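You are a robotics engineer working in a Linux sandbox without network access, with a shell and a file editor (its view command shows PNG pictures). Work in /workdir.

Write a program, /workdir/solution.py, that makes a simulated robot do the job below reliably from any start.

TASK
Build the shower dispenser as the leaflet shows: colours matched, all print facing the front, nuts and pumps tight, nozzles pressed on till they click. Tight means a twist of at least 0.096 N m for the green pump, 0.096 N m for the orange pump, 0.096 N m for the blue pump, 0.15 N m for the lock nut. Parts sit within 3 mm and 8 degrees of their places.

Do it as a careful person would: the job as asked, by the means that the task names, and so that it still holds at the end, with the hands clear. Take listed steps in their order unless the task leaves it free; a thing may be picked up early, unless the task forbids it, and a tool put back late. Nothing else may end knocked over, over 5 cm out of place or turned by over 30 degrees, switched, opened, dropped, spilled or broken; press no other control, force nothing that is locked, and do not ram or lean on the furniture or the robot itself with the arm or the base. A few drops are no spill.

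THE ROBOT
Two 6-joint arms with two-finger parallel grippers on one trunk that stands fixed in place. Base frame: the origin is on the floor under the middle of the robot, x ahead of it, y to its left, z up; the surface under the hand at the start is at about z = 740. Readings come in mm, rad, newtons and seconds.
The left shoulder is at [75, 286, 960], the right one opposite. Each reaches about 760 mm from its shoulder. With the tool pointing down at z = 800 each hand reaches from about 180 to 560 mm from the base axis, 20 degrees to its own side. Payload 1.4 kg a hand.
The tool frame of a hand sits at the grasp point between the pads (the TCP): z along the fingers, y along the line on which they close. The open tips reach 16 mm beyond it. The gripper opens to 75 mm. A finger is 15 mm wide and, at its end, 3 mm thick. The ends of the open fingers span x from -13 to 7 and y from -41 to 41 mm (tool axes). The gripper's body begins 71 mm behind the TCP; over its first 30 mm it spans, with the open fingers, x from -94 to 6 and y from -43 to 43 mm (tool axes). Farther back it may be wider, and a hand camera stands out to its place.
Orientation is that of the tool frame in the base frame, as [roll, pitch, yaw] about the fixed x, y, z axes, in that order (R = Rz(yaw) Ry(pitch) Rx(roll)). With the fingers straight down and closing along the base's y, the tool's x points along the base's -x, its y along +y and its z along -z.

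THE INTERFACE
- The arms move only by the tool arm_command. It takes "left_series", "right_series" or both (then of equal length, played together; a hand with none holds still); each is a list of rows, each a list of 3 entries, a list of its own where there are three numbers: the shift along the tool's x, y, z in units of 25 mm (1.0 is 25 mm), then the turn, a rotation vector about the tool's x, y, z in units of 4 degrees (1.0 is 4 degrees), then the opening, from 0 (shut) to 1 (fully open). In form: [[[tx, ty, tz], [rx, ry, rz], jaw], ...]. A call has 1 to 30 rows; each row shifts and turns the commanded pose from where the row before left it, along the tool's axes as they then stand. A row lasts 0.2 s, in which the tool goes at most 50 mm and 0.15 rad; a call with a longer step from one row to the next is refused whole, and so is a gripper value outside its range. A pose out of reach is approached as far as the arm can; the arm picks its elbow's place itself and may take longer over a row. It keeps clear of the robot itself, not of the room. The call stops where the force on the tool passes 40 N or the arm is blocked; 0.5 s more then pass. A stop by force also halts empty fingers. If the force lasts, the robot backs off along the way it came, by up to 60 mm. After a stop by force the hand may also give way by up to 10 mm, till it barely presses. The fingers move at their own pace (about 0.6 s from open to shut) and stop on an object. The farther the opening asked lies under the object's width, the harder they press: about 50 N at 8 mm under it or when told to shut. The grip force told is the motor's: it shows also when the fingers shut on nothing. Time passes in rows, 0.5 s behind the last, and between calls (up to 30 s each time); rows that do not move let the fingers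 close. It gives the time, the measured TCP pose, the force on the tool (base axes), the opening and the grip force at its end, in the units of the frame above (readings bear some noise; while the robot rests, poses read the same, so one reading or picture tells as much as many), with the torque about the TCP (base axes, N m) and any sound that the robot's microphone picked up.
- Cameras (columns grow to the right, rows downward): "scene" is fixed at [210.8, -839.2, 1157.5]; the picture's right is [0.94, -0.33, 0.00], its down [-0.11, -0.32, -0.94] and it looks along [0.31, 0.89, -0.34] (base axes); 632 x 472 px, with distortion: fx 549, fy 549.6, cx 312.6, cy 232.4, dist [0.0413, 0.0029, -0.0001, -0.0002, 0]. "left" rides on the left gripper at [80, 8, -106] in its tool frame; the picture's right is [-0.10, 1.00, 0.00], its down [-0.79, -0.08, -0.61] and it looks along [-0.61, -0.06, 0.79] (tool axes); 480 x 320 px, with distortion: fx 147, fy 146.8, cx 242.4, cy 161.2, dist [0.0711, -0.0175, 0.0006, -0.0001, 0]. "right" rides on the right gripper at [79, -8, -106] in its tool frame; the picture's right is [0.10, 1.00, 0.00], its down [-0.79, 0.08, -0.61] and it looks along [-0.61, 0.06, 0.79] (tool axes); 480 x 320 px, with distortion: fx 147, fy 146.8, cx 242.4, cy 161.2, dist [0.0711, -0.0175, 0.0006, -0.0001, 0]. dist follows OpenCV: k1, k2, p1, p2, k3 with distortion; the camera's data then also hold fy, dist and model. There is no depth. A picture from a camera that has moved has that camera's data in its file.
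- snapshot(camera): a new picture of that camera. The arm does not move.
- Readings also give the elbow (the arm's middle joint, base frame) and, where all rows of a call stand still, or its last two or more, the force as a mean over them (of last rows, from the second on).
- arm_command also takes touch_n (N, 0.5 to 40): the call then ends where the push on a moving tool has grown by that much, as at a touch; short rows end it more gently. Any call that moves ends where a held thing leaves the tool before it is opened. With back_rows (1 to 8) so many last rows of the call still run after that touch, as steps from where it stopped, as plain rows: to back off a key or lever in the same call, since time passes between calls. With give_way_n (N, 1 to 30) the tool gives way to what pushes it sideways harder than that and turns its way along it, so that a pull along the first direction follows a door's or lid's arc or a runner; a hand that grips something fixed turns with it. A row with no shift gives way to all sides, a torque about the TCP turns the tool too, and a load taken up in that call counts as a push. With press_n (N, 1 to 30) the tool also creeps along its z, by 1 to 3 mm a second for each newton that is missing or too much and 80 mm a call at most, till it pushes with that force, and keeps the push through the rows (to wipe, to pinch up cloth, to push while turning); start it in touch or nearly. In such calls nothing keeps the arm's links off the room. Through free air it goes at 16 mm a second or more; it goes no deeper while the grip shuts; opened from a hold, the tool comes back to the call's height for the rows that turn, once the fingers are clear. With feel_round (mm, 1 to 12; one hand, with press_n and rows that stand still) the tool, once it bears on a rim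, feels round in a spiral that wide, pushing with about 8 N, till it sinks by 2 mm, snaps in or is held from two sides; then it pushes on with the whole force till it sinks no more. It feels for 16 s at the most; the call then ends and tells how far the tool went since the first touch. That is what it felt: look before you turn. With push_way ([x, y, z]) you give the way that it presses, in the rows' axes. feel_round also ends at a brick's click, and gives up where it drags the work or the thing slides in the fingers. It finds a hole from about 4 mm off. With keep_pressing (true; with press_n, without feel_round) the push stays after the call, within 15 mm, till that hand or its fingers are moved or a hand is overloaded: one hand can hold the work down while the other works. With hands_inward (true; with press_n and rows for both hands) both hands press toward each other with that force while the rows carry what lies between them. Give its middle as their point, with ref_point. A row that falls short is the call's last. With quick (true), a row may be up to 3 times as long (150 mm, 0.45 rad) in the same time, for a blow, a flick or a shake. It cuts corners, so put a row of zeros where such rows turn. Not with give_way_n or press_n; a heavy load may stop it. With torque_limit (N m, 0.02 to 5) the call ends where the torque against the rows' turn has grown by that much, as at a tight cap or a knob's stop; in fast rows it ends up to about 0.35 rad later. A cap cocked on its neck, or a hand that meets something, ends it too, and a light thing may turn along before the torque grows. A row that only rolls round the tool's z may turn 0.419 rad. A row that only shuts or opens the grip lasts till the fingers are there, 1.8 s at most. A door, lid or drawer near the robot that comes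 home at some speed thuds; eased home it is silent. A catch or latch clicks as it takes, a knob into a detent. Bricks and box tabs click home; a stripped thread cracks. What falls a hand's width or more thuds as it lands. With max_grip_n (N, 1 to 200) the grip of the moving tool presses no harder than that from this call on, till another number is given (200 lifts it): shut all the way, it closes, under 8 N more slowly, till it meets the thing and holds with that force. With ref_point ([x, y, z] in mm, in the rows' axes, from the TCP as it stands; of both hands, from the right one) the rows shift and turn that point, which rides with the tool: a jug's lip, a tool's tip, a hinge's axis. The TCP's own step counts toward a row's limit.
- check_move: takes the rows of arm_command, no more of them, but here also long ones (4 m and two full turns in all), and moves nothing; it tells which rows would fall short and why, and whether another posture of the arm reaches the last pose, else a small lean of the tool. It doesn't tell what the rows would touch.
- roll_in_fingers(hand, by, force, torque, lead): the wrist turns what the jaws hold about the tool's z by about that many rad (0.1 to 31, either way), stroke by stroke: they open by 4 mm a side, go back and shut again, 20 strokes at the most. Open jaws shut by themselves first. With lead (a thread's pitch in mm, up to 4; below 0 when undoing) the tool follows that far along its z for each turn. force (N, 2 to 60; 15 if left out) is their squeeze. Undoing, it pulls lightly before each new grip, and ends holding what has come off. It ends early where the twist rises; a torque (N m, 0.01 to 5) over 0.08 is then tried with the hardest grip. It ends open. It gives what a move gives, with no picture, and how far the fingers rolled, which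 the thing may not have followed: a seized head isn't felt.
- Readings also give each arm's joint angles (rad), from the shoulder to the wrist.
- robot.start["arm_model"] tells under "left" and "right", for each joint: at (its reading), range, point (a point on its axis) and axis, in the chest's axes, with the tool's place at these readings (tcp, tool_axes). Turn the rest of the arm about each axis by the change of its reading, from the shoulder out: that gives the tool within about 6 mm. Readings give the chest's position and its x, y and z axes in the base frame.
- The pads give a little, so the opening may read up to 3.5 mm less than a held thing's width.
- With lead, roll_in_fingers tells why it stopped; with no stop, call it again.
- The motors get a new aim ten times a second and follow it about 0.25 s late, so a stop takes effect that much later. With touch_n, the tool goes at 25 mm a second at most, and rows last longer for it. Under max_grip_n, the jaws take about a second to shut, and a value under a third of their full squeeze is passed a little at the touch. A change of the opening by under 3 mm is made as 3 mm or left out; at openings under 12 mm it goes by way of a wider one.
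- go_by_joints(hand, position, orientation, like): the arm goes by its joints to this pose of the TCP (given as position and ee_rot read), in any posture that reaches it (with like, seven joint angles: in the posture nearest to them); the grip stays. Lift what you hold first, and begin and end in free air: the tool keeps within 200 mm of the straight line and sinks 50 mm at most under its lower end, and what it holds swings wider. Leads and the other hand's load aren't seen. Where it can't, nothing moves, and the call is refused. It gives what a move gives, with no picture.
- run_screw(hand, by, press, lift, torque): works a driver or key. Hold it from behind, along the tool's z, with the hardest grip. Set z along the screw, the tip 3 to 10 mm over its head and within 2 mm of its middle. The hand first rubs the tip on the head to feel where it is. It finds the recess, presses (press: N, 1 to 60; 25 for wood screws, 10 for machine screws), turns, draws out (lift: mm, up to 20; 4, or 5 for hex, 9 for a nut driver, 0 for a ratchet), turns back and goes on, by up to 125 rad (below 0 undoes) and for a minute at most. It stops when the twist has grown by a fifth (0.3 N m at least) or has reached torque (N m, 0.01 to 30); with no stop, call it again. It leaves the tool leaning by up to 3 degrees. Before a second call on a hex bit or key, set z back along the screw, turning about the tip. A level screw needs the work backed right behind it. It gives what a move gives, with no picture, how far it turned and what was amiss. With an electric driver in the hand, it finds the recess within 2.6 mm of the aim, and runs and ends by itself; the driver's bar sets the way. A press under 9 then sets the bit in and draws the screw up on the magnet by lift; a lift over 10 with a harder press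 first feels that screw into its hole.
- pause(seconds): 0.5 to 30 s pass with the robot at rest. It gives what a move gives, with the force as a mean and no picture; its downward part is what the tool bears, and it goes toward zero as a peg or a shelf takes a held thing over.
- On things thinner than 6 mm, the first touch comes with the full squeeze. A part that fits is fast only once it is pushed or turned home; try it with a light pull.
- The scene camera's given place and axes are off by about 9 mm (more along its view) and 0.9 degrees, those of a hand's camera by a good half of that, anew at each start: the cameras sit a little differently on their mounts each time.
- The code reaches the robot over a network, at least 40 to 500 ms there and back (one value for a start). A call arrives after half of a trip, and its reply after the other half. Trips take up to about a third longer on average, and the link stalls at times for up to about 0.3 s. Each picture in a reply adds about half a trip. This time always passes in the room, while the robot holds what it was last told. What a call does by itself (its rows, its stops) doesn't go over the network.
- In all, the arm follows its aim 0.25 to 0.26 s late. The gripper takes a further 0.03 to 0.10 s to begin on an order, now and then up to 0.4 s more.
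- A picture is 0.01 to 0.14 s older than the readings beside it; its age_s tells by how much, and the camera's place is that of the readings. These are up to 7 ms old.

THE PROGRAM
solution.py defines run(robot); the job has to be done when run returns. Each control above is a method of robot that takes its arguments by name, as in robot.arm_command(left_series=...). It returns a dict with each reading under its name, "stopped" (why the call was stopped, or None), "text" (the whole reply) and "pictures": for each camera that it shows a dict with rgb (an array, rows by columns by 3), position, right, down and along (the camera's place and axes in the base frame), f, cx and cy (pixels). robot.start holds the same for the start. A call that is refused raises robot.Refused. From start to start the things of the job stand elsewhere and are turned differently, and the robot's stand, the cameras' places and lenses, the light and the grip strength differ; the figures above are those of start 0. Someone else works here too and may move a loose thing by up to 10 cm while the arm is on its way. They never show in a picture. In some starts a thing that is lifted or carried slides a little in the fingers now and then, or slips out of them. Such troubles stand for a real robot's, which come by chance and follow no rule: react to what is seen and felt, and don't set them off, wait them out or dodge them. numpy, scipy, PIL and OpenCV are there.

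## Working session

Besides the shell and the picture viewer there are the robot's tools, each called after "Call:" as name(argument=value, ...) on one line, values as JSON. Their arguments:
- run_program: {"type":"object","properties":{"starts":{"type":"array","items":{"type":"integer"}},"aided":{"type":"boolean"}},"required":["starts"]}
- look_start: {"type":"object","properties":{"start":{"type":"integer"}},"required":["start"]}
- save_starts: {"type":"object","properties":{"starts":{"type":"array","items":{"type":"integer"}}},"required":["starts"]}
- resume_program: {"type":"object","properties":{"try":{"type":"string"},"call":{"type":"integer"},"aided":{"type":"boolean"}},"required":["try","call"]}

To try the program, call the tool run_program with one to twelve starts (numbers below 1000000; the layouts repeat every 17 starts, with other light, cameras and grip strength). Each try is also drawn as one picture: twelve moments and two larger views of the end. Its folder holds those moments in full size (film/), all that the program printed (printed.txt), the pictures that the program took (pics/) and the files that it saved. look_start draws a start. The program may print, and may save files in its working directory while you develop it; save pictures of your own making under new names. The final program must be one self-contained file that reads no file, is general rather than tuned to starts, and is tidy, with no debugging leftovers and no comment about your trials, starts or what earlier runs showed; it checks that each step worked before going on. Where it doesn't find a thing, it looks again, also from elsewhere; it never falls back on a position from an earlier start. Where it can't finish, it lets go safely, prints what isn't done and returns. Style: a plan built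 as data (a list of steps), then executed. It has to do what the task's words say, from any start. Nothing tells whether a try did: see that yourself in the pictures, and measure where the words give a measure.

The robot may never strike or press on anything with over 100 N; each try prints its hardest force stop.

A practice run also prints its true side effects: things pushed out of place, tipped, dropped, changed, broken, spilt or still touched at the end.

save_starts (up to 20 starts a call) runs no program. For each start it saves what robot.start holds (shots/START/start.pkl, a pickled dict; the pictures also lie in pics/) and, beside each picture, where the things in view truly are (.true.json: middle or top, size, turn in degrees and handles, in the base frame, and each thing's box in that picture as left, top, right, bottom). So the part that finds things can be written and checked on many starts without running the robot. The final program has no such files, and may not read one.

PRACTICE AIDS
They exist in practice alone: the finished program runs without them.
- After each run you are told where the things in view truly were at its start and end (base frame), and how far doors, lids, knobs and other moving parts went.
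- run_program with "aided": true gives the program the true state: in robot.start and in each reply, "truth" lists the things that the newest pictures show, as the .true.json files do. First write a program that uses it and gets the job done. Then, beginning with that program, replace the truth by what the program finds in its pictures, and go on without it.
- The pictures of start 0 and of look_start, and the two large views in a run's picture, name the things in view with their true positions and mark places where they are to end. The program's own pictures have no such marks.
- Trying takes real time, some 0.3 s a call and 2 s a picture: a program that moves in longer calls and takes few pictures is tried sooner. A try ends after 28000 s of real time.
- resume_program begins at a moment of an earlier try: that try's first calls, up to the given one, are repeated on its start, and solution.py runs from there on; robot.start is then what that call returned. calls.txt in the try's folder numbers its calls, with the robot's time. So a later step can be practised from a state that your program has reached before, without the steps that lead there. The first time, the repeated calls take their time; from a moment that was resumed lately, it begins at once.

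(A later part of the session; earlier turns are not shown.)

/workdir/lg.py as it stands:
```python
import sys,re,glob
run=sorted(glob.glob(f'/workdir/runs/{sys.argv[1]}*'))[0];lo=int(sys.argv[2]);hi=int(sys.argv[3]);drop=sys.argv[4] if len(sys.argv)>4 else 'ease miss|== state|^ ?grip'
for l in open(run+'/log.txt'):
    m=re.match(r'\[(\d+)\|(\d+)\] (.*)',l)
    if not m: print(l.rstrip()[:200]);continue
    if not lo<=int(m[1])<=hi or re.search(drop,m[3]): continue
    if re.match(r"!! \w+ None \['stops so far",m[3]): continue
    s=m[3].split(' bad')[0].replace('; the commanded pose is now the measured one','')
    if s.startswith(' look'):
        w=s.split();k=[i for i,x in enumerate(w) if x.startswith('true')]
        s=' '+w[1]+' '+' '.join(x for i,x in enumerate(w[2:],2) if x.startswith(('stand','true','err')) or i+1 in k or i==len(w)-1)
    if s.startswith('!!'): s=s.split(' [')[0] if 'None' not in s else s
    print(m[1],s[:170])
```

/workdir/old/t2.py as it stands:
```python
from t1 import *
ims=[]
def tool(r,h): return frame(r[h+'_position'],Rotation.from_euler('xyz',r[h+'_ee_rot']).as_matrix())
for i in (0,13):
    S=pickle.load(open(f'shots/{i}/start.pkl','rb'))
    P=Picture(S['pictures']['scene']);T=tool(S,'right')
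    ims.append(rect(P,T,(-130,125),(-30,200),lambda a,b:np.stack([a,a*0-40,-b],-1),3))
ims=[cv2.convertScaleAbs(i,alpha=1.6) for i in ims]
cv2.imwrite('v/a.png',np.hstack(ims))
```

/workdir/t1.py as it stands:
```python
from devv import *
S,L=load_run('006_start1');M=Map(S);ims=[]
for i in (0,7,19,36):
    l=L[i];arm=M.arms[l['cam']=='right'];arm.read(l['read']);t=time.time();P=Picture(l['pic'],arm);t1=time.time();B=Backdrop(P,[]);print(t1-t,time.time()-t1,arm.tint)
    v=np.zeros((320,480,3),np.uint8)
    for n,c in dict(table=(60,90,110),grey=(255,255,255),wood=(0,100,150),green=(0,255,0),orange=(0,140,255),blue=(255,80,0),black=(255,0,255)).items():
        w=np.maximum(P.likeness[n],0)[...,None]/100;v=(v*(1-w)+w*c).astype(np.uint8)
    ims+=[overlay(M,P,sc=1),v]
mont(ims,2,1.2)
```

```bash
cd /workdir && cat src/l_hands.py src/n_slide.py
```

```text
# ---------------------------------------------------------------- taking and setting down

IN_HAND = np.array([1.5, 0.5, 1.5, 0.012, 0.04, 0.012])


def no_cost(arm, tools):
    return 0.0


def lean_cost(degrees):
    """A cost of tool poses that lean by more than so much."""
    return lambda arm, tools: 1.5 * REGRASP_COST * (-tools[:, 2, 2] < np.cos(degrees * DEG))


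class Hands(Finder):
    """Takes things, and regrips them by way of the table."""

    def tool_for(self, thing, pose, rise=0.0):
        """The tool's pose that puts the held thing at this pose, or so much higher."""
        return shifted(pose @ inverse(thing.local), rise * Z)

    def close_on(self, thing, arm, grasp):
        """Grips a thing and says so; does nothing more if a look shows that it lies elsewhere."""
        before, arm.jaw = thing.pose, min((grasp.width + 2 * TAKING_GAP) / 75, 1.0)
        self.travel(arm, arm.joints_for(shifted(thing.pose @ grasp.pose, HOVER * Z)))
        if not self.is_there(arm, thing) or norm(step_between(before, thing.pose) * [1, 1, 1, 50, 50, 50]) > 12:
            return False
        tool = thing.pose @ grasp.pose
        thing.tried.append(tool)
        on_table = height_of(tool, self.skin(arm)) < 2.5
        self.come_down(arm, shifted(tool, 4 * on_table * Z))
        if on_table:
            self.ease(arm, shifted(tool, -2.5 * Z))
        if norm((tool - arm.pose)[:3, 3]) > 7:
            self.map.lose(thing)
            raise Trouble(f"the fingers did not get round the {thing.name}")
        self.grip(arm, 0)
        if not -4.5 < arm.opening - grasp.width < 2.5:
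            self.map.lose(thing)
            raise Trouble(f"the fingers did not close on the {thing.name}")
        self.map.put(thing, arm.pose @ self.squeezed(inverse(arm.pose) @ thing.pose, grasp), IN_HAND, arm)
        thing.gripped = thing.local
        return True

    def take(self, thing, arm, grasp):
        """Grips and lifts a thing, unless it has been moved."""
        lift = lift_for(self.space(thing), thing.kind, thing.pose)
        if self.close_on(thing, arm, grasp):
            self.glide(arm, shifted(arm.pose, lift * Z))
            self.look(arm, thing)

    @staticmethod
    def squeezed(local, grasp):
        """A thing's pose in the hand once the pads have centred it and squared it up."""
        pads = grasp.pose @ frame(PAD)
        step = step_between(frame(PAD), local @ pads) * [1, 0, 1, 0, 1, 0]
        return nudged(frame(PAD), step) @ inverse(pads)

    def let_go(self, arm, thing, pose, spread, parent=None):
        """Opens the fingers a little and draws them up off the thing, which should then have this pose."""
        self.map.put(thing, pose, spread, parent)
        self.relax(arm)
        self.grip(arm, arm.opening + 1 + 2 * (LEAVING_GAP if parent else TAKING_GAP))
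        self.glide(arm, shifted(arm.pose, HOVER * Z), speed=80)

    def carry_over(self, thing, pose, rise):
        """Carries the held thing to this height over a pose."""
        self.travel(thing.parent, thing.parent.joints_for(self.tool_for(thing, pose, rise)))

    def correct(self, thing, pose, rise):
        """The same tool pose after a new look; it may be only a small turn from where the tool is."""
        tool = self.tool_for(thing, pose, rise)
        if norm(step_between(thing.parent.pose, tool)[3:]) > 0.3:
            raise Trouble(f"the {thing.name} has swung in the fingers")
        return tool

    def set_down(self, thing, pose):
        """Sets the held thing on the table."""
        def leant():
            return pose @ spared(thing.kind, pose, inverse(thing.local))[0] @ thing.local

        arm = thing.parent
        self.carry_over(thing, leant(), 25)
        self.look(arm, thing)
        self.ease(arm, self.correct(thing, leant(), -2.5), speed=35)
        self.let_go(arm, thing, pose, RESTING * [0.4, 0.4, 1, 1, 1, 0.4])
        self.is_there(arm, thing)

    def next_carry(self, thing, goals, goal_cost):
        """The first carry on the thing's way to one of these poses, with as few ways of parking as will do."""
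        space, parks = self.space(thing), thing.kind.parks
        for rests in [[], parks[:1], parks] if tilt_of(thing.pose) < 0.5 else [[], parks]:
            spots = parking(space, thing.kind, self.area, rests)
            carry = Carrier(self.arms, space, thing, goals, spots, goal_cost).first_carry()
            if carry and (carry.cost < 2 * REGRASP_COST or rests is parks):
                return carry
        raise NoGrasp(f"no grasp takes the {thing.name} to its place")

    def fetch(self, thing, goals, goal_cost=no_cost, oriented=False):
        """Gets the thing into a hand that can take it to one of the goals; gives that goal's number.

        goals is a function that gives their poses as they are known by then. With oriented, the thing is
        turned over until it is known which way round it is."""
        doubts = 2 * oriented
        for _ in range(16):
            if not thing.known:
                self.search(thing)
            if doubts and not thing.sure and thing.parent is None:
                self.inspect(thing)
            carry = self.next_carry(thing, goals(), goal_cost)
            if thing.parent not in self.arms:
                self.take(thing, carry.arm, carry.grasp)
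            elif carry.goal is None:
                self.set_down(thing, carry.pose)
            elif thing.sure or not doubts:
                return carry.goal
            else:
                doubts -= 1
                with contextlib.suppress(NoGrasp):
                    self.put_aside(thing)
        raise Trouble(f"the {thing.name} did not come into a fit grasp")

    def put_aside(self, thing, allowed=None):
        """Moves a thing to a free spot of the table; allowed is a function that says which spots may be used."""
        for rests in (thing.kind.parks[:1], thing.kind.parks):
            spots = parking(self.space(thing), thing.kind, self.area, rests, allowed)
            with contextlib.suppress(NoGrasp):
                choice = self.fetch(thing, lambda: spots, lambda arm, tools: norm(tools[:, :3, 3] - thing.middle) / 400)
                return self.set_down(thing, spots[choice])
        raise NoGrasp(f"there is no spot for the {thing.name}")

    def lay_down(self, thing):
        """Lowers the held thing onto a free spot of the table just as it lies in the fingers, and lets go."""
        arm = thing.parent
        lowest = height_of(arm.pose, self.skin(arm))
        spots = parking(self.space(), thing.kind, self.area, [shifted(thing.pose, -thing.pose[:3, 3] * [1, 1, 0] - lowest * Z)])
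        costs = strain(arm, self.tool_for(thing, spots), HOVER, least=0.02)
        if not np.isfinite(costs).any():
            raise Trouble(f"there is no spot for the {thing.name}")
        self.carry_over(thing, spots[costs.argmin()], 25)
        self.ease(arm, self.tool_for(thing, spots[costs.argmin()], -2.5), speed=35)
        self.let_go(arm, thing, spots[costs.argmin()], LOOSE)
        self.map.lose(thing)

    def empty_hands(self, but=None):
        for load in filter(None, map(self.held, self.arms)):
            if load is not but:
                try:
                    self.put_aside(load)
                except NoGrasp:
                    self.lay_down(load)

    def get_clear(self):
        """Opens an empty hand, and draws the hand up till it and its load are clear of all things."""
        arm = self.busy
        if not self.held(arm) and arm.jaw == 0:
            self.grip(arm, arm.opening + 1 + 2 * LEAVING_GAP)
        poses = shifted(arm.pose, np.outer(np.arange(0, 160, 10), Z))
        poses = poses[:np.argmin(np.r_[leeway(arm.joints_for(poses)) > 0, False])]
        clear = self.space().room(poses, self.skin(arm)) >= 10
        if not all(thing.known for thing in self.things.values() if thing.kind.grasps):
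            clear &= poses[:, 2, 3] > TABLE + 150
        if len(poses) and not clear[0]:
            self.glide(arm, poses[np.argmax(clear) if clear.any() else -1], speed=60)


# ---------------------------------------------------------------- sliding the stand
# A place of the stand is x, y and yaw.

FOOT = np.array([120.0, 44.0])
FACING, NEAREST, FARTHEST = -90 * DEG, 398.0, 485.0
SLIDING_FORCE = 3.5     # N, while the hand bears part of the stand's weight
FIXTURES = ("leaflet", "rack", "holder", "cradle", "bar")


def pose_at(places):
    return frame(places * [1, 1, 0] + TABLE * Z, about(Z, places[..., 2]))


def footprint(thing):
    """Points round the thing as seen from above."""
    corners = apply(thing.pose, thing.kind.corners)[:, :2]
    corners = corners[ConvexHull(corners).vertices]
    ends = np.roll(corners, 1, 0)
    return subdivide(corners, ends, np.ceil(norm(ends - corners) / 12).astype(int))[0]


def gaps(places, points):
    """How far each point lies from the stand's foot at each place."""
    x, y = np.moveaxis(np.float32(points - places[..., None, :2]), -1, 0)
    cos, sin = np.float32(np.cos(places[..., 2:])), np.float32(np.sin(places[..., 2:]))
    return np.hypot(np.maximum(np.abs(cos * x + sin * y) - FOOT[0], 0), np.maximum(np.abs(cos * y - sin * x) - FOOT[1], 0))


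def site_cost(places):
    """How poorly the hands can work on the stand there: it must face them, neither too near nor too far."""
    x, y, skew = places[..., 0], places[..., 1], np.abs(wrap(places[..., 2] - FACING))
    fit = (skew < 18 * DEG) & (x > NEAREST + 60 * skew) & (x < FARTHEST)
    return np.where(fit, ((x - NEAREST) / 70) ** 2 + np.abs(y) / 400 + 2 * skew, np.inf)


class SlidePlan:
    """The cheapest way of the stand to a good site: shift, spin, shift; and the loose things in that way."""

    def __init__(self, stand, fixed, loose):
        self.fixed, self.prints = len(fixed), [footprint(thing) for thing in fixed + loose]
        start = np.r_[stand.pose[:2, 3], yaw_of(stand.pose)]
        self.at_start = self.sweep(start, start, 1)
        spots = grid(np.arange(NEAREST + 14, 600, 14), np.arange(-210, 211, 14), [0.0])
        best, self.corners, self.in_way = site_cost(start), np.array([start]), []
        for spin in (wrap(FACING - start[2]) + np.array([0, 2, -2]) * np.pi):
            if abs(spin) > 1.4 * np.pi:
                continue
            sites, pivots = spots + Z * (start[2] + spin), np.vstack([start, spots + Z * start[2]])
            at_site = self.sweep(sites, sites, 1) - 13
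            usable = np.isfinite(site_cost(sites) + self.crowding(at_site, np.inf))
            sites, at_site = sites[usable], at_site[usable]
            turning = np.minimum(self.sweep(start, pivots, 10), self.sweep(pivots, pivots + Z * spin, 2 + int(abs(spin) * 10)))
            effort = 1.2 + abs(spin) / 3 + norm(pivots - start) / 300 + np.maximum(pivots[:, 0] - 470, 0) / 100
            for k in np.argsort(effort + self.crowding(turning, self.at_start))[:25]:
                turned = pivots[k] + Z * spin
                clear = np.minimum(np.minimum(turning[k], self.sweep(turned, sites, 10)), at_site)
                costs = effort[k] + norm(sites - turned) / 300 + site_cost(sites) + self.crowding(clear, self.at_start)
                if costs.min(initial=np.inf) < best:
                    best, self.corners = costs.min(), np.array([start, pivots[k], turned, sites[costs.argmin()]])
                    self.in_way = [thing for thing, gap in zip(loose, clear[costs.argmin(), self.fixed:]) if gap < 14]
        if not np.isfinite(best):
            raise Trouble("there is no room to slide the stand to a good site")

    def sweep(self, start, end, count):
        """The least gap to each thing along straight ways."""
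        places = np.linspace(*np.broadcast_arrays(start, end), count)
        return np.stack([gaps(places, points).min((0, -1)) for points in self.prints], -1)

    def crowding(self, clear, at_start):
        """Each loose thing in the way costs a carry; a fixed one bars it."""
        barred = (clear < np.minimum(7, at_start - 1))[..., :self.fixed].any(-1)
        cost = 2 * np.exp(-clear[..., :self.fixed] / 9).sum(-1)
        return np.where(barred, np.inf, cost + np.exp(-np.maximum(clear[..., self.fixed:] - 14, 0) / 4).sum(-1))

    def places(self):
        """Places along the way, one for each row."""
        counts = (norm(np.diff(self.corners, axis=0) * [1, 1, 140]) / 11).round().astype(int)
        return np.vstack([self.corners[0], subdivide(self.corners[:-1], self.corners[1:], counts)[0], self.corners[-1]])


class Slider(Fitter):
    """Slides the stand, which is too heavy to lift, to where the hands can work on it."""

    def slide_stand(self, step):
        stand = self.things[step.part]
        for _ in range(14):
            loose = [thing for thing in self.map.known(stand) if thing.name.endswith(("flask", "nut", "nozzle"))]
            plan = SlidePlan(stand, [thing for thing in self.map.known() if thing.name in FIXTURES], loose)
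            if plan.in_way:
                self.put_aside(plan.in_way[0], lambda spots: gaps(plan.places(), spots).min(0) > 65)
            elif len(plan.corners) > 1:
                self.slide_along(stand, plan.places())
            else:
                return
        raise Trouble("the stand did not get to its site")

    def longest_hold(self, stand, poses):
        """The arm and grasp that take the stand farthest along these poses, and how far."""
        space, choices = self.space(stand), []
        for arm, grasp in itertools.product(self.arms, stand.kind.grasps):
            tools = poses @ grasp.pose
            costs = strain(arm, tools, HOVER)
            count = np.argmin(np.r_[np.isfinite(costs), False])
            room = space.arm_room(arm, arm.joints_for(tools[:count]), hand_skin(arm.side, 30))
            count = np.argmin(np.r_[room >= 6, False])
            if count > 1:
                choices.append((count + 8 * (count == len(poses)) - 3 * grasp.cost - 2 * costs[:count].mean(), arm, grasp, count))
        if not choices:
            raise Trouble("no grasp can slide the stand")
        return max(choices, key=lambda choice: choice[0])[1:]

    def slide_along(self, stand, places):
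        """Grips the wall between two pockets and slides the stand as far along these places as that grip allows."""
        arm, grasp, count = self.longest_hold(stand, pose_at(places))
        if not self.close_on(stand, arm, grasp):
            return
        poses = pose_at(places[:count])
        tools = poses @ inverse(poses[0]) @ arm.pose
        corners = apply(poses, grid([-1, 1], [-1, 1], [0]) * [*FOOT, 0])
        forces = unit(np.diff(corners, axis=0)) * SLIDING_FORCE / 4
        torques = np.cross(corners[1:] - apply(tools[1:], PAD)[:, None], forces) * Z / 1000
        self.ease(arm, arm.pose)
        self.drag_along(arm, arm.joints_for(tools[1:]), np.concatenate([forces, torques], -1).sum(1))
        self.let_go(arm, stand, pose_at(np.r_[stand.pose[:2, 3], yaw_of(stand.pose)]), RESTING * [0.3, 0.3, 1, 1, 1, 0.3])
        self.is_there(arm, stand)
```

```bash
cd /workdir && python3 lg.py 031_start1062 0 200 | cut -c1-200 | tail -40
```

```text
188 slide [571.4,62.6,-117.5] -> [468,-28,-90]
188  hold left 21 of 21 to [468,-28] -90
188 TROUBLE stand no free way for the left arm ['attempt', 'slide_stand', 'slide_along', 'slide_along', 'close_on', 'travel', 'route']
188 STEP stand
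188 slide [571.4,62.6,-117.5] -> [468,-28,-90]
188  hold left 21 of 21 to [468,-28] -90
188 TROUBLE stand no free way for the left arm ['attempt', 'slide_stand', 'slide_along', 'slide_along', 'close_on', 'travel', 'route']
188 STEP stand
188 slide [571.4,62.6,-117.5] -> [468,-28,-90]
188  hold left 21 of 21 to [468,-28] -90
188 TROUBLE stand no free way for the left arm ['attempt', 'slide_stand', 'slide_along', 'slide_along', 'close_on', 'travel', 'route']
188 STEP stand
188 slide [571.4,62.6,-117.5] -> [468,-28,-90]
188  hold left 21 of 21 to [468,-28] -90
188 TROUBLE stand no free way for the left arm ['attempt', 'slide_stand', 'slide_along', 'slide_along', 'close_on', 'travel', 'route']
188 STEP stand
188 slide [571.4,62.6,-117.5] -> [468,-28,-90]
188  hold left 21 of 21 to [468,-28] -90
188 TROUBLE stand no free way for the left arm ['attempt', 'slide_stand', 'slide_along', 'slide_along', 'close_on', 'travel', 'route']
188 STEP stand
188 slide [571.4,62.6,-117.5] -> [468,-28,-90]
188  hold left 21 of 21 to [468,-28] -90
188 TROUBLE stand no free way for the left arm ['attempt', 'slide_stand', 'slide_along', 'slide_along', 'close_on', 'travel', 'route']
188 STEP stand
188 slide [571.4,62.6,-117.5] -> [468,-28,-90]
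188  hold left 21 of 21 to [468,-28] -90
188 TROUBLE stand no free way for the left arm ['attempt', 'slide_stand', 'slide_along', 'slide_along', 'close_on', 'travel', 'route']
188 STEP stand
188 slide [571.4,62.6,-117.5] -> [468,-28,-90]
188  hold left 21 of 21 to [468,-28] -90
188 TROUBLE stand no free way for the left arm ['attempt', 'slide_stand', 'slide_along', 'slide_along', 'close_on', 'travel', 'route']
188 STEP stand
188 slide [571.4,62.6,-117.5] -> [468,-28,-90]
188  hold left 21 of 21 to [468,-28] -90
188 TROUBLE stand no free way for the left arm ['attempt', 'slide_stand', 'slide_along', 'slide_along', 'close_on', 'travel', 'route']
188 STEP stand
188 slide [571.4,62.6,-117.5] -> [468,-28,-90]
188  hold left 21 of 21 to [468,-28] -90
188 TROUBLE stand no free way for the left arm ['attempt', 'slide_stand', 'slide_along', 'slide_along', 'close_on', 'travel', 'route']
189 END cpu 592.89852796 pics 85
```

```bash
cd /workdir && python3 lg.py 031_start1062 0 188 'ease miss|^ ?grip| look' | awk '!s[$0]++' | cut -c1-200 | tail -40; ls runs/031_start1062/st; cat src/j_carry.py
```

```text
0  rebase 0 0
55 unknown ['stand', 'bar', 'second nut', 'rack', 'leaflet', 'green pump', 'green nozzle', 'orange flask', 'orange pump', 'orange nozzle', 'blue nameplate', 'blue pump', 'bl
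55 == state 55 survey
55 STEP stand
55 search stand [560.7,57.9,805.6]
55 == state 55 search
104  found [566.7,60.9,806.3] tilt 0 yaw 0 [0] 
104 slide [566.9,60.7,62.9] -> [412,-210,-90]
104  hold left 49 of 65 to [426,-210] -25
106 search stand [559.8,61.2,805.8]
106 == state 106 search
188  found [579.1,58.1,669] tilt 172 yaw 0 [0] 
188  slid est [571.4,62.6] -118 true [574,77,740] 62
188 == state 188 slid
188 slide [571.4,62.6,-117.5] -> [468,-28,-90]
188  hold left 21 of 21 to [468,-28] -90
188 TROUBLE stand no free way for the left arm ['attempt', 'slide_stand', 'slide_along', 'slide_along', 'close_on', 'travel', 'route']
188 == state 188 trouble
188 STEP stand
106.pkl
188.pkl
55.pkl


# ---------------------------------------------------------------- choosing grasps

TAKING_GAP, LEAVING_GAP, HOVER = 8.0, 4.0, 45.0
REGRASP_COST = 6.0
FALL = 7.0      # mm that a thing may drop when it is set on the table
Carry = namedtuple("Carry", "arm grasp pose goal cost")


def strain(arm, tools, lift, least=0.07):
    """How awkward these tool poses are for the arm, there and that much higher; infinite out of reach."""
    q = arm.joints_for(np.array([tools, shifted(tools, lift * Z)]))
    margins = np.minimum(q - LOWEST, HIGHEST - q)
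    cost = (2 * np.exp(-margins / 0.14).sum(-1) + 0.3 * q[..., 4] ** 2 + 0.1 * q[..., 5] ** 2).max(0)
    cost += (norm((tools[..., :3, 3] - arm.root)[..., :2]) / 600) ** 3
    return np.where(margins.min((0, -1)) > least, cost, np.inf)


def crowding(room):
    """The cost of having no more room than this."""
    return np.select([room >= 10, room >= 6, room >= 3, room >= 1], [0, 0.2, 0.8, 3], np.inf)


def height_of(poses, points):
    """How high the lowest of these points is over the table."""
    return (poses[..., 2, :3] @ points.T).min(-1) + poses[..., 2, 3] - TABLE


def spared(kind, pose, grasps):
    """Grasps that set a thing on the table, leant less and held higher where the hand needs that; and their costs."""
    tools = pose @ grasps
    if height_of(pose, kind.corners) > 1:
        return grasps, 0 * tools[..., 2, 3]
    pitch = np.arctan2(-tools[..., 2, 0], -tools[..., 2, 2]) / DEG
    lean = np.clip(pitch - np.clip(pitch, -30, 46), -kind.slack, kind.slack)
    tools = tools @ frame(PAD) @ spun(Y, lean) @ frame(-PAD)
    load = height_of(tools @ inverse(grasps), kind.corners)
    rise = np.maximum(-load, 1 - height_of(tools, hand_skin(1, 40, corners=True)))
    cost = np.where(load + rise < FALL, (load + rise + np.abs(lean)) / 8, np.inf)
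    return inverse(pose) @ shifted(tools, rise[..., None] * Z), cost


def lift_for(space, kind, pose):
    """How far a thing must rise from a pose to be clear of all others."""
    lifts = np.arange(HOVER, 140, 10)
    return lifts[np.argmax(space.room(shifted(pose, np.outer(lifts, Z)), kind_skin(kind)) >= 10)]


def parking(space, kind, area, rests, allowed=None):
    """Poses on free spots of the table, spread over the area (two corners) and in all turns."""
    spots = grid(np.arange(max(area[0, 0], 270), min(area[1, 0], 540), 15), np.arange(*area[:, 1], 15))
    spots = spots[space.maps[-1][space.cells(spots)] < TABLE]
    spots, chosen = spots[allowed(spots)] if allowed else spots, []
    for spot in spots[np.argsort(np.abs(spots[:, 0] - 370) + 0.25 * np.abs(spots[:, 1]))]:
        if len(chosen) < 14 and all(norm(spot - other) > 75 for other in chosen):
            chosen.append(spot)
    poses = np.array([frame([*spot, 0], about(Z, yaw)) @ frame(-apply(rest_, kind.middle) * [1, 1, 0]) @ rest_
                      for rest_ in rests for spot in chosen for yaw in np.arange(12) * 30 * DEG]).reshape(-1, 4, 4)
    return poses[space.room(shifted(poses, 2 * Z), kind_skin(kind)) >= 16]


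class Carrier:
    """Finds the cheapest chain of carries that takes a thing to one of its goals, by way of the table.

    Its table of costs has a column for each hold, and rows for taking the thing from its place and from each
    parking pose, and for setting it to each parking pose and each goal."""

    def __init__(self, arms, space, thing, goals, parks, goal_cost):
        self.space, self.corners = space, thing.kind.corners
        self.parks, self.poses = len(parks), np.concatenate([[thing.pose], parks, parks, goals])
        self.holds = [(arm, grasp) for arm in arms for grasp in thing.kind.grasps]
        in_hand = thing.parent in arms
        if in_hand:
            self.holds.append((thing.parent, Grasp(inverse(thing.local), thing.parent.opening, 0.0)))
        grasps = np.array([grasp.pose for _, grasp in self.holds])
        is_own = np.arange(len(grasps)) >= len(grasps) - in_hand
        sides, extras = np.array([(arm.side, grasp.cost / 2) for arm, grasp in self.holds]).T
        lifts = [lift_for(space, thing.kind, pose) for pose in self.poses[[0, -1]]]
        self.costs, self.grasps, ways = np.full((len(self.poses), len(grasps)), np.inf), [], {}
        for row, pose in enumerate(self.poses):
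            way = row > self.parks, *pose[2].round(2)
            if way not in ways:
                used, cost = spared(thing.kind, pose, grasps) if way[0] else (grasps, np.where(is_own, np.inf, 0))
                tools = pose @ used
                clear = (height_of(tools, hand_skin(1, 40, corners=True)) > 0) & (apply(tools, [88, 0, -120])[:, 2] > TABLE + 15)
                level = np.abs(tools[:, 2, 1]) < 0.35       # the fingers come from above, one on each side
                ways[way] = used, np.where(clear & level, cost + extras, np.inf)
            used, cost = ways[way]
            self.grasps.append(used)
            for arm in arms:
                columns = np.flatnonzero((sides == arm.side) & np.isfinite(cost))
                tools, is_goal = pose @ used[columns], row > 2 * self.parks
                lift = lifts[1] if is_goal else HOVER if row else lifts[0]
                self.costs[row, columns] = cost[columns] + strain(arm, tools, lift, np.where(is_own[columns], 0.02, 0.07))
                if is_goal:
                    self.costs[row, columns] += goal_cost(arm, tools)
        for tool in thing.tried:
            self.costs[0] += 3 * np.exp(-(norm(step_between(tool, thing.pose @ grasps) * [1, 1, 1, 30, 30, 30]) / 15) ** 2)
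        self.checked, self.grace = np.zeros(self.costs.shape, bool), np.outer(2.5 * is_own, Z)
        if in_hand:
            self.costs[0], self.checked[0] = np.where(is_own, 0, np.inf), True

    def check(self, row, column):
        """Adds the cost of crowding at a pose, for this hold and the others of its kind."""
        arm, width = self.holds[column][0], self.holds[column][1].width
        alike = np.array([holder is arm and grasp.width == width for holder, grasp in self.holds])
        columns = np.flatnonzero(alike & ~self.checked[row] & np.isfinite(self.costs[row]))
        gap = LEAVING_GAP if row > self.parks and height_of(self.poses[row], self.corners) > 1 else TAKING_GAP
        q = arm.joints_for(shifted(self.poses[row] @ self.grasps[row][columns], self.grace[columns]))
        self.costs[row, columns] += crowding(self.space.arm_room(arm, q, hand_skin(arm.side, round(width + 2 * gap))))
        self.checked[row, columns] = True

    def cheapest(self):
        """The cheapest chain by the costs known so far, as rows and columns: take, set, take, ... set."""
        first, taking, setting, ending = np.split(self.costs, [1, 1 + self.parks, 1 + 2 * self.parks])
        totals, origins = [first[0]], []
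        for _ in range(3 if self.parks else 0):
            arrivals = setting + totals[-1]
            departures = taking + arrivals.min(1)[:, None] + REGRASP_COST
            totals.append(departures.min(0))
            origins.append((departures.argmin(0), arrivals.argmin(1)))
        ends = np.array(totals)[:, None] + ending
        if not np.isfinite(ends).any():
            return None
        stage, goal, column = np.unravel_index(ends.argmin(), ends.shape)
        links = [(1 + 2 * self.parks + goal, column)]
        for parks, columns in origins[:stage][::-1]:
            park = parks[column]
            links, column = [(1 + self.parks + park, columns[park]), (1 + park, column), *links], columns[park]
        return [(0, column), *links]

    def first_carry(self):
        """The first carry of the cheapest chain that has room; its goal is None if it ends on the way."""
        while links := self.cheapest():
            unchecked = [link for link in links if not self.checked[link]]
            if not unchecked:
                row, column = links[1]
                goal = row - 1 - 2 * self.parks if len(links) == 2 else None
                return Carry(*self.holds[column], self.poses[row], goal, sum(self.costs[link] for link in links))
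            self.check(*unchecked[0])
        return None
```

```bash
cd /workdir && grep -n "unknown" runs/031_*/log.txt | cut -c1-400; awk -F'[][|]' '$2<=56' runs/031_start1062/log.txt | cut -c1-260 | head -40; cat t2.py; ls runs/031_start1062
```

```text
runs/031_start1054/log.txt:16:[33|56] unknown []
runs/031_start1055/log.txt:16:[33|58] unknown []
runs/031_start1057/log.txt:16:[33|59] unknown []
runs/031_start1059/log.txt:16:[33|57] unknown []
runs/031_start1060/log.txt:16:[33|68] unknown []
runs/031_start1061/log.txt:16:[33|57] unknown []
runs/031_start1062/log.txt:26:[55|138] unknown ['stand', 'bar', 'second nut', 'rack', 'leaflet', 'green pump', 'green nozzle', 'orange flask', 'orange pump', 'orange nozzle', 'blue nameplate', 'blue pump', 'blue nozzle']
runs/031_start1066/log.txt:16:[33|64] unknown []
runs/031_start1067/log.txt:16:[33|60] unknown []
runs/031_start1068/log.txt:16:[33|56] unknown []
runs/031_start1069/log.txt:16:[33|53] unknown []
runs/031_start1070/log.txt:16:[33|66] unknown []
[0|0]  rebase 0 0
[6|10]  look l bad
[8|15]  look l bad bfla
[10|20]  look l bad ofla
[12|25]  look l bad stand gfla ofla bfla
[14|28]  look l bad stand bar
[16|30]  look l bad ofla
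[18|33]  look l bad stand gfla ofla bfla bar
[21|39]  look r bad bar
[23|43]  look r bad
[25|47]  look r bad
[27|51]  look r bad stand gfla bar
[29|54]  look r bad stand bfla bar
[31|56]  look r bad stand bar
[33|59]  look r bad
[36|97]  look l bad stand bar
[38|103]  look l bad stand gfla ofla bfla gnam onam
[40|107]  look l bad stand ofla bfla gnam onam
[42|111]  look l bad
[44|114]  look l bad stand ofla bfla bar gnam onam
[47|122]  look r bad stand gfla ofla bfla bar gnam
[49|127]  look r bad stand
[51|132]  look r bad stand
[53|135]  look r bad
[55|138]  look r bad
[55|138] unknown ['stand', 'bar', 'second nut', 'rack', 'leaflet', 'green pump', 'green nozzle', 'orange flask', 'orange pump', 'orange nozzle', 'blue nameplate', 'blue pump', 'blue nozzle']
[55|138] == state 55 survey
[55|138] STEP stand
[55|138] search stand [560.7,57.9,805.6]
[55|138] == state 55 search
# replays the survey of logged runs with the present code
from dev import *
class Done(Exception): pass
def replay(run):
    st=int(run.split('start')[1]);ns=sorted(int(os.path.basename(f)[:-4]) for f in glob.glob(f'runs/{run}/lk/*.pkl'))
    end=min(int(os.path.basename(f)[:-4]) for f in glob.glob(f'runs/{run}/st/*.pkl'));ns=[n for n in ns if n<=end]
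    class Rp(Builder):
        def travel(s,*a): pass
        def drive(s,*a): pass
        def look(s,arm,*w):
            if not ns: raise Done
            S,side,raw,f,c,d=pickle.load(open(f'runs/{run}/lk/{ns.pop(0)}.pkl','rb'));A=S['arms'][side<0];a=s.arms[side<0]
            for k in('q','opening','mount','root','swing'): setattr(a,k,A[k])
            C=chain(a.root,a.q)[0]@a.mount
            s.picture=Picture(dict(rgb=raw,f=f[0],fy=f[1],cx=c[0],cy=c[1],dist=d,position=C[:3,3],right=C[:3,0],down=C[:3,1],along=C[:3,2]),a);s.fits=s.map.take_in(s.picture)
    R=Rp(type('Rb',(),dict(start=pickle.load(open(f'shots/{st%17}/start.pkl','rb')))));t0=time.time()
    try: R.survey()
    except Done: print('WANTS MORE')
    T=all_truth(st);print(run,f'{time.time()-t0:.0f}s',end='');errors(R.map,T)
    for n,t in R.things.items():
        if t.kind.sign and t.known: print(short(t),'' if t.kind.round else round(wrap(yaw_of(t.pose)-yaw_of(T[n]))/DEG),f't{tilt_of(t.pose)/DEG:.0f}'*int(tilt_of(t.pose)>.05),f1(t.votes),end=' ')
    print('leaflet',round(yaw_of(R.things['leaflet'].pose)/DEG));return R
if __name__=='__main__':
    for run in sys.argv[1:]: replay(run)
calls.txt
film
film.png
lk
log.txt
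pics
printed.txt
solution.py
st
```

```bash
cd /workdir && cat src/e_arm.py src/f_picture.py; cat lk.py
```

```text
# ---------------------------------------------------------------- an arm and how it truly lies

SAG = np.array([0, 0.0008, 0.0008, 0.008, 0.003, 0])
ARM_SPREAD = np.array([[0.008, 0.01, 0.01, 0.04, 0.022, 0.042],    # joint offsets
                       [0, 0.0006, 0.0006, 0.003, 0.002, 0],       # sag for each N m
                       [0.0012, 0.0015, 0.002, 0.003, 0.002, 0.002],   # what changes with the posture
                       [2.5, 3, 3, 0.004, 0.007, 0.002],           # the place of its root
                       [4, 4.5, 4.5, 0.006, 0.006, 0.004]])        # the camera on its mount
WOBBLE = 2


def camera_pose(data):
    axes = Rotation.from_matrix(np.c_[data["right"], data["down"], data["along"]]).as_matrix()
    return frame(data["position"], axes)


class Arm:
    """One arm: its readings, and the errors that lie between them and the truth."""

    def __init__(self, name, start, first_slot):
        self.name, self.side = name, 1 if name == "left" else -1
        model, chest = start["arm_model"][name], np.array(start["chest position"])
        self.root = chest + [*model["point"][0][:2], model["point"][1][2]]
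        self.read(start)
        self.mount = inverse(chain(self.root, self.q)[0]) @ camera_pose(start["pictures"][name])
        self.errors = np.zeros(ARM_SPREAD.shape)
        self.errors[0, 3], self.errors[3, 4] = 0.03, -0.012
        tool, points, axes = chain(self.root, joints_for(self.root, aimed((340, 160 * self.side, 850), 0)))
        self.swing = np.cross(axes, tool[:3, 3] - points)
        self.slot = first_slot + np.arange(ARM_SPREAD.size)
        self.aim, self.jaw, self.droop = self.q, 1.0, 0.0
        self.resting = HOME + np.eye(6)[0] * 0.8 * self.side
        self.last_look, self.tint = self.q, None

    def read(self, reply):
        turned = Rotation.from_euler("xyz", reply[f"{self.name}_ee_rot"]).as_matrix()
        self.q = joints_for(self.root, frame(reply[f"{self.name}_position"], turned))
        self.opening = reply[f"{self.name}_opening"]
        self.wrench = np.r_[reply[f"{self.name}_wrist_force"], reply[f"{self.name}_wrist_torque"]]

    def footing(self, errors):
        """The joints' offsets turn the hand but hardly shift it in the middle of its range."""
        return nudged(frame(self.root - errors[..., 0, :] @ self.swing), errors[..., 3, :]) @ frame(-self.root)

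    def bend(self, q, errors):
        return errors[..., 0, :] + (SAG + errors[..., 1, :]) * weight_torques(self.root, q) + errors[..., WOBBLE, :]

    def tool_at(self, q, errors=None):
        errors = self.errors if errors is None else errors
        return self.footing(errors) @ chain(self.root, q + self.bend(q, errors))[0]

    def camera_at(self, q, errors=None):
        errors = self.errors if errors is None else errors
        return self.tool_at(q, errors) @ nudged(self.mount, errors[..., 4, :])

    def joints_for(self, pose):
        """The readings at which the tool truly has this pose."""
        bent = joints_for(self.root, inverse(self.footing(self.errors)) @ pose)
        return bent - self.bend(bent - self.errors[0], self.errors)

    @property
    def pose(self):
        return self.tool_at(self.q)

    def distance_to(self, q):
        """How far the tool is from where these readings put it."""
        return norm((self.tool_at(q) - self.pose)[:3, 3])

    def effects(self, place, q):
        """How each error shifts and turns the tool or the camera, about the room's origin."""
        trials = self.errors + 1e-5 * np.eye(self.errors.size).reshape(-1, *self.errors.shape)
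        pose = place(q)
        return lever(-pose[:3, 3]) @ step_between(pose, place(q, trials)).T / 1e-5


# ---------------------------------------------------------------- pictures

HUES = {"table": (0.14, -0.33), "grey": (0.05, -0.13), "wood": (0.31, -0.56),
        "green": (-0.42, -0.54), "orange": (0.56, -0.92), "blue": (-0.33, 0.27)}
COARSE = 3


def hue_of(rgb):
    logs = np.log(cv2.GaussianBlur(rgb.astype(np.float32), (0, 0), 0.6) + 2)
    return logs[..., ::2] - logs[..., 1:2]


def contrast(first, second):
    """Colour weights that rise from one paint to the other, or zeros where the sign is open."""
    if "black" in (first, second):
        return np.full(3, ((first == "black") - (second == "black")) / 3)
    if first == second or not {first, second} & set(COLOURS):
        return np.zeros(3)
    return unit(unit(SHADES[PAINTS.index(second)]) - unit(SHADES[PAINTS.index(first)]))


CONTRASTS = np.array([[contrast(first, second) for second in PAINTS] for first in PAINTS])


def sample(image, pixels, mode=cv2.INTER_LINEAR, **options):
    count, width = pixels.size // 2, 1024
    flat = np.zeros((count + width - count % width, 2), np.float32)
    flat[:count] = pixels.reshape(-1, 2)
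    values = cv2.remap(image, flat.reshape(-1, width, 2), None, mode, **options)
    return values.reshape(-1, *image.shape[2:])[:count].reshape(pixels.shape[:-1] + image.shape[2:])


class Picture:
    """One picture of a hand's camera, with its lens and the arm's posture at that moment."""

    def __init__(self, data, arm):
        self.arm, self.hand = arm, Shape(hand_solids(arm.side, arm.opening)[:-2])
        self.q = joints_for(arm.root, camera_pose(data) @ inverse(arm.mount))
        self.raw = np.asarray(data["rgb"], np.uint8)
        self.size = np.array(self.raw.shape[1::-1])
        self.focal = np.array([data["f"], data.get("fy", data["f"])])
        self.centre = np.array([data["cx"], data["cy"]])
        self.dist = np.asarray(data.get("dist", np.zeros(5)), float)
        self.place()
        if arm.tint is None:
            arm.tint = self.table_tint()
        self.likeness = self.sort_paints(self.raw * arm.tint)

    def place(self):
        self.pose, self.tool = self.arm.camera_at(self.q), self.arm.tool_at(self.q)

    def table_tint(self):
        """The gains that give the table its usual hue in this camera."""
        pixels = self.pixels(grid(np.arange(220, 600, 6), np.arange(-500, 500, 6), [TABLE]))
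        pixels = pixels[self.shows(pixels)]
        hues = sample(hue_of(self.raw), pixels[~self.cast(pixels, [])[2]])
        mode = np.median(hues, 0)
        for radius in (0.12, 0.08, 0.05, 0.05):
            mode = np.median(hues[norm(hues - mode) < radius], 0)
        return np.exp(np.insert(HUES["table"] - mode, 1, 0)).astype(np.float32)

    def sort_paints(self, rgb):
        """For each paint, how much each pixel looks like it, from -100 to 100."""
        hues = hue_of(rgb)
        gaps = {name: norm(hues - np.float32(hue)) for name, hue in HUES.items()}
        lead = {name: (np.min([gaps[other] for other in gaps if other != name], 0) - gaps[name]) / 0.08
                for name in gaps}
        lead["orange"] = np.minimum(-0.58 - hues[..., 1], hues[..., 0] - 0.25) / 0.08
        lead["blue"] = (hues[..., 1] - hues[..., 0] + 0.03) / 0.1
        level = np.median(rgb[..., 1][lead["table"] > 0.5]) if (lead["table"] > 0.5).any() else 170
        light = rgb.max(-1) / level
        for colour in (*COLOURS, "wood"):
            lead[colour] = np.minimum(lead[colour], (light - 0.1) / 0.08)
        lead["black"] = (0.42 - light) / 0.15
        pale = np.maximum(lead["grey"], (light / cv2.blur(light + 0.01, (15, 15)) - 1.12) / 0.08)
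        lead["white"] = cv2.dilate(np.minimum(pale, (light - 0.6) / 0.1), np.ones((2, 2)))
        lead["grey"] = np.maximum(lead["grey"], (0.15 - light) / 0.08)
        self.gain = self.arm.tint * np.float32(170 / level)
        return {name: (100 * np.clip(value, -1, 1)).astype(np.int8) for name, value in lead.items()}

    def distort(self, flat):
        k1, k2, p1, p2, k3 = self.dist
        x, y = flat[..., 0], flat[..., 1]
        r2 = x * x + y * y
        held = np.minimum(r2, 4.0)
        radial = 1 + held * (k1 + held * (k2 + held * k3))
        return np.stack([x * radial + 2 * p1 * x * y + p2 * (r2 + 2 * x * x),
                         y * radial + p1 * (r2 + 2 * y * y) + 2 * p2 * x * y], -1)

    def pixels(self, points):
        local = (points - self.pose[:3, 3]) @ self.pose[:3, :3]
        flat = local[..., :2] / np.maximum(local[..., 2:], 1.0)
        flat /= np.maximum(norm(flat)[..., None] / 6, 1)
        return self.distort(flat) * self.focal + self.centre

    def rays(self, pixels):
        flat = seen = (pixels - self.centre) / self.focal
        for _ in range(6):
            flat = flat + seen - self.distort(flat)
        return unit(np.concatenate([flat, np.ones_like(flat[..., :1])], -1)) @ self.pose[:3, :3].T

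    def shows(self, pixels, margin=4):
        return ((pixels >= margin) & (pixels <= self.size - 1 - margin)).all(-1)

    def cast(self, pixels, things):
        """What the hand and these things put at these pixels: distance, paint, and whether it is the hand."""
        rays = self.rays(pixels).reshape(-1, 3)
        depth, paint, hand = np.full(len(rays), 5000.0), np.zeros(len(rays), int), np.zeros(len(rays), bool)
        for shape, pose in [(thing.kind, thing.pose) for thing in things] + [(self.hand, self.tool)]:
            far, painted = shape.cast(apply(inverse(pose), self.pose[:3, 3]), rays @ pose[:3, :3])
            nearer = far < depth
            depth[nearer], paint[nearer], hand[nearer] = far[nearer], painted[nearer], shape is self.hand
        return [value.reshape(pixels.shape[:-1]) for value in (depth, paint, hand)]

    def edge_offsets(self, pixels, normals, contrasts, ridges, reach):
        """Along each normal: where the picture has a line of the kind expected, and how clear it is."""
        steps = np.arange(-np.ceil(3 * reach) - 2.5, np.ceil(3 * reach) + 2.6, 0.5)
        line, along = pixels[:, None] + normals[:, None] * steps[:, None], normals[:, None, ::-1] * [1, -1]
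        rgb = self.raw * self.gain
        profile = sum(sample(rgb, line + k * along, borderMode=cv2.BORDER_REPLICATE) for k in (-1, 0, 1)) / 3
        rise = profile[:, 5:-3] - profile[:, 3:-5]
        answer = np.where(contrasts.any(1)[:, None], (rise * contrasts[:, None]).sum(-1), 0.4 * norm(rise))
        answer[ridges] = 0.5 * (profile[:, 4:-4] - (profile[:, 8:] + profile[:, :-8]) / 2)[ridges].mean(-1)
        before, here, after, steps = answer[:, :-2], answer[:, 1:-1], answer[:, 2:], steps[5:-5]
        merit = ((here >= before) & (here > after)) * np.maximum(here, 0) * np.exp(-(steps / reach) ** 2 / 2)
        best = np.arange(len(pixels)), merit.argmax(1)
        bend = np.minimum(before[best] - 2 * here[best] + after[best], -1e-6)
        offsets = steps[best[1]] + np.clip(0.25 * (before[best] - after[best]) / bend, -0.25, 0.25)
        return offsets, (merit[best] > 0) * here[best] ** 2 / (here[best] ** 2 + 12)


class Backdrop:
    """A picture together with what the hand and the known things hide or explain in it."""

    def __init__(self, picture, things):
        self.picture = picture
        cells = grid(*[np.arange(COARSE // 2, size + COARSE, COARSE) for size in picture.size[::-1]])[:, ::-1]
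        depth, paint, _ = picture.cast(cells.reshape(-1, len(np.unique(cells[:, 0])), 2), things)
        self.depth, self.paint = cv2.erode(depth.astype(np.float32), np.ones((3, 3))), paint
        self.maps = {}

    def enlarged(self, coarse):
        width, height = self.picture.size
        return coarse.repeat(COARSE, 0).repeat(COARSE, 1)[:height, :width]

    def open_map(self, paint):
        """A paint's likeness, with zeros where a known thing has that paint."""
        if paint not in self.maps:
            alike = [PAINTS.index(name) for name in (("steel", "white", "black") if paint in ("grey", "white") else [paint])]
            taken = cv2.dilate(np.isin(self.paint, alike).astype(np.uint8), np.ones((3, 3)))
            likeness = self.picture.likeness[paint]
            if paint == "orange":
                wooden = self.enlarged(self.paint == PAINTS.index("wood"))
                likeness = np.where(wooden, np.minimum(likeness, -self.picture.likeness["wood"]), likeness)
            self.maps[paint] = (likeness * self.enlarged(taken == 0)).astype(np.int16)
        return self.maps[paint]

    def paint_at(self, paint, points, distance):
        """From -1 to 1, how much these points look like a paint; zero where that is hidden or explained."""
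        pixels = self.picture.pixels(points)
        free = sample(self.depth, pixels / COARSE - 0.33, mode=cv2.INTER_NEAREST) > distance - 12
        return sample(self.open_map(paint), pixels) * free / 100

    def evidence(self, kind, poses):
        """For each pose: how well the marks' outlines agree with the picture, and how much of them is in view."""
        total, eyes = np.zeros((2, len(poses))), apply(inverse(poses), self.picture.pose[:3, 3])
        for mark in kind.marks:
            facing = mark.faces @ eyes.T > (mark.faces * mark.points).sum(-1)[..., None]
            point, pose = np.nonzero(facing[0] != facing[1])
            placed = np.einsum("nij,...nj->...ni", poses[pose, :3, :3], mark.probes[:, :, point], optimize=True)
            distance = norm(eyes[pose] - mark.points[point])
            inside, outside = self.paint_at(mark.paint, (placed + poses[pose, :3, 3]).astype(np.float32), distance)
            seen = (inside != 0) & (outside != 0)
            weights = mark.lengths[point] * np.minimum(1, 250 / distance) * mark.share
            weights /= np.bincount(pose, mark.lengths[point], len(poses))[pose]
            for row, values in zip(total, (seen * (inside - outside) / 2, seen)):
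                row += np.bincount(pose, weights * values.mean(0), len(poses))
        return total
from dev import *
run=sys.argv[1];run=sorted(glob.glob(f'runs/{run}*'))[0][5:];ns=eval(sys.argv[2]);sc=float(sys.argv[3]) if len(sys.argv)>3 else 1;crop=eval(sys.argv[4]) if len(sys.argv)>4 else (80,0,400,240)
ims=[]
for n in ns:
    R,P=load_look(run,n);ims.append(overlay(R.map,P,sc=2,crop=crop,hand=False))
mont(ims,max(1,int(1400/(ims[0].shape[1]*sc))),sc,labels=ns)
```

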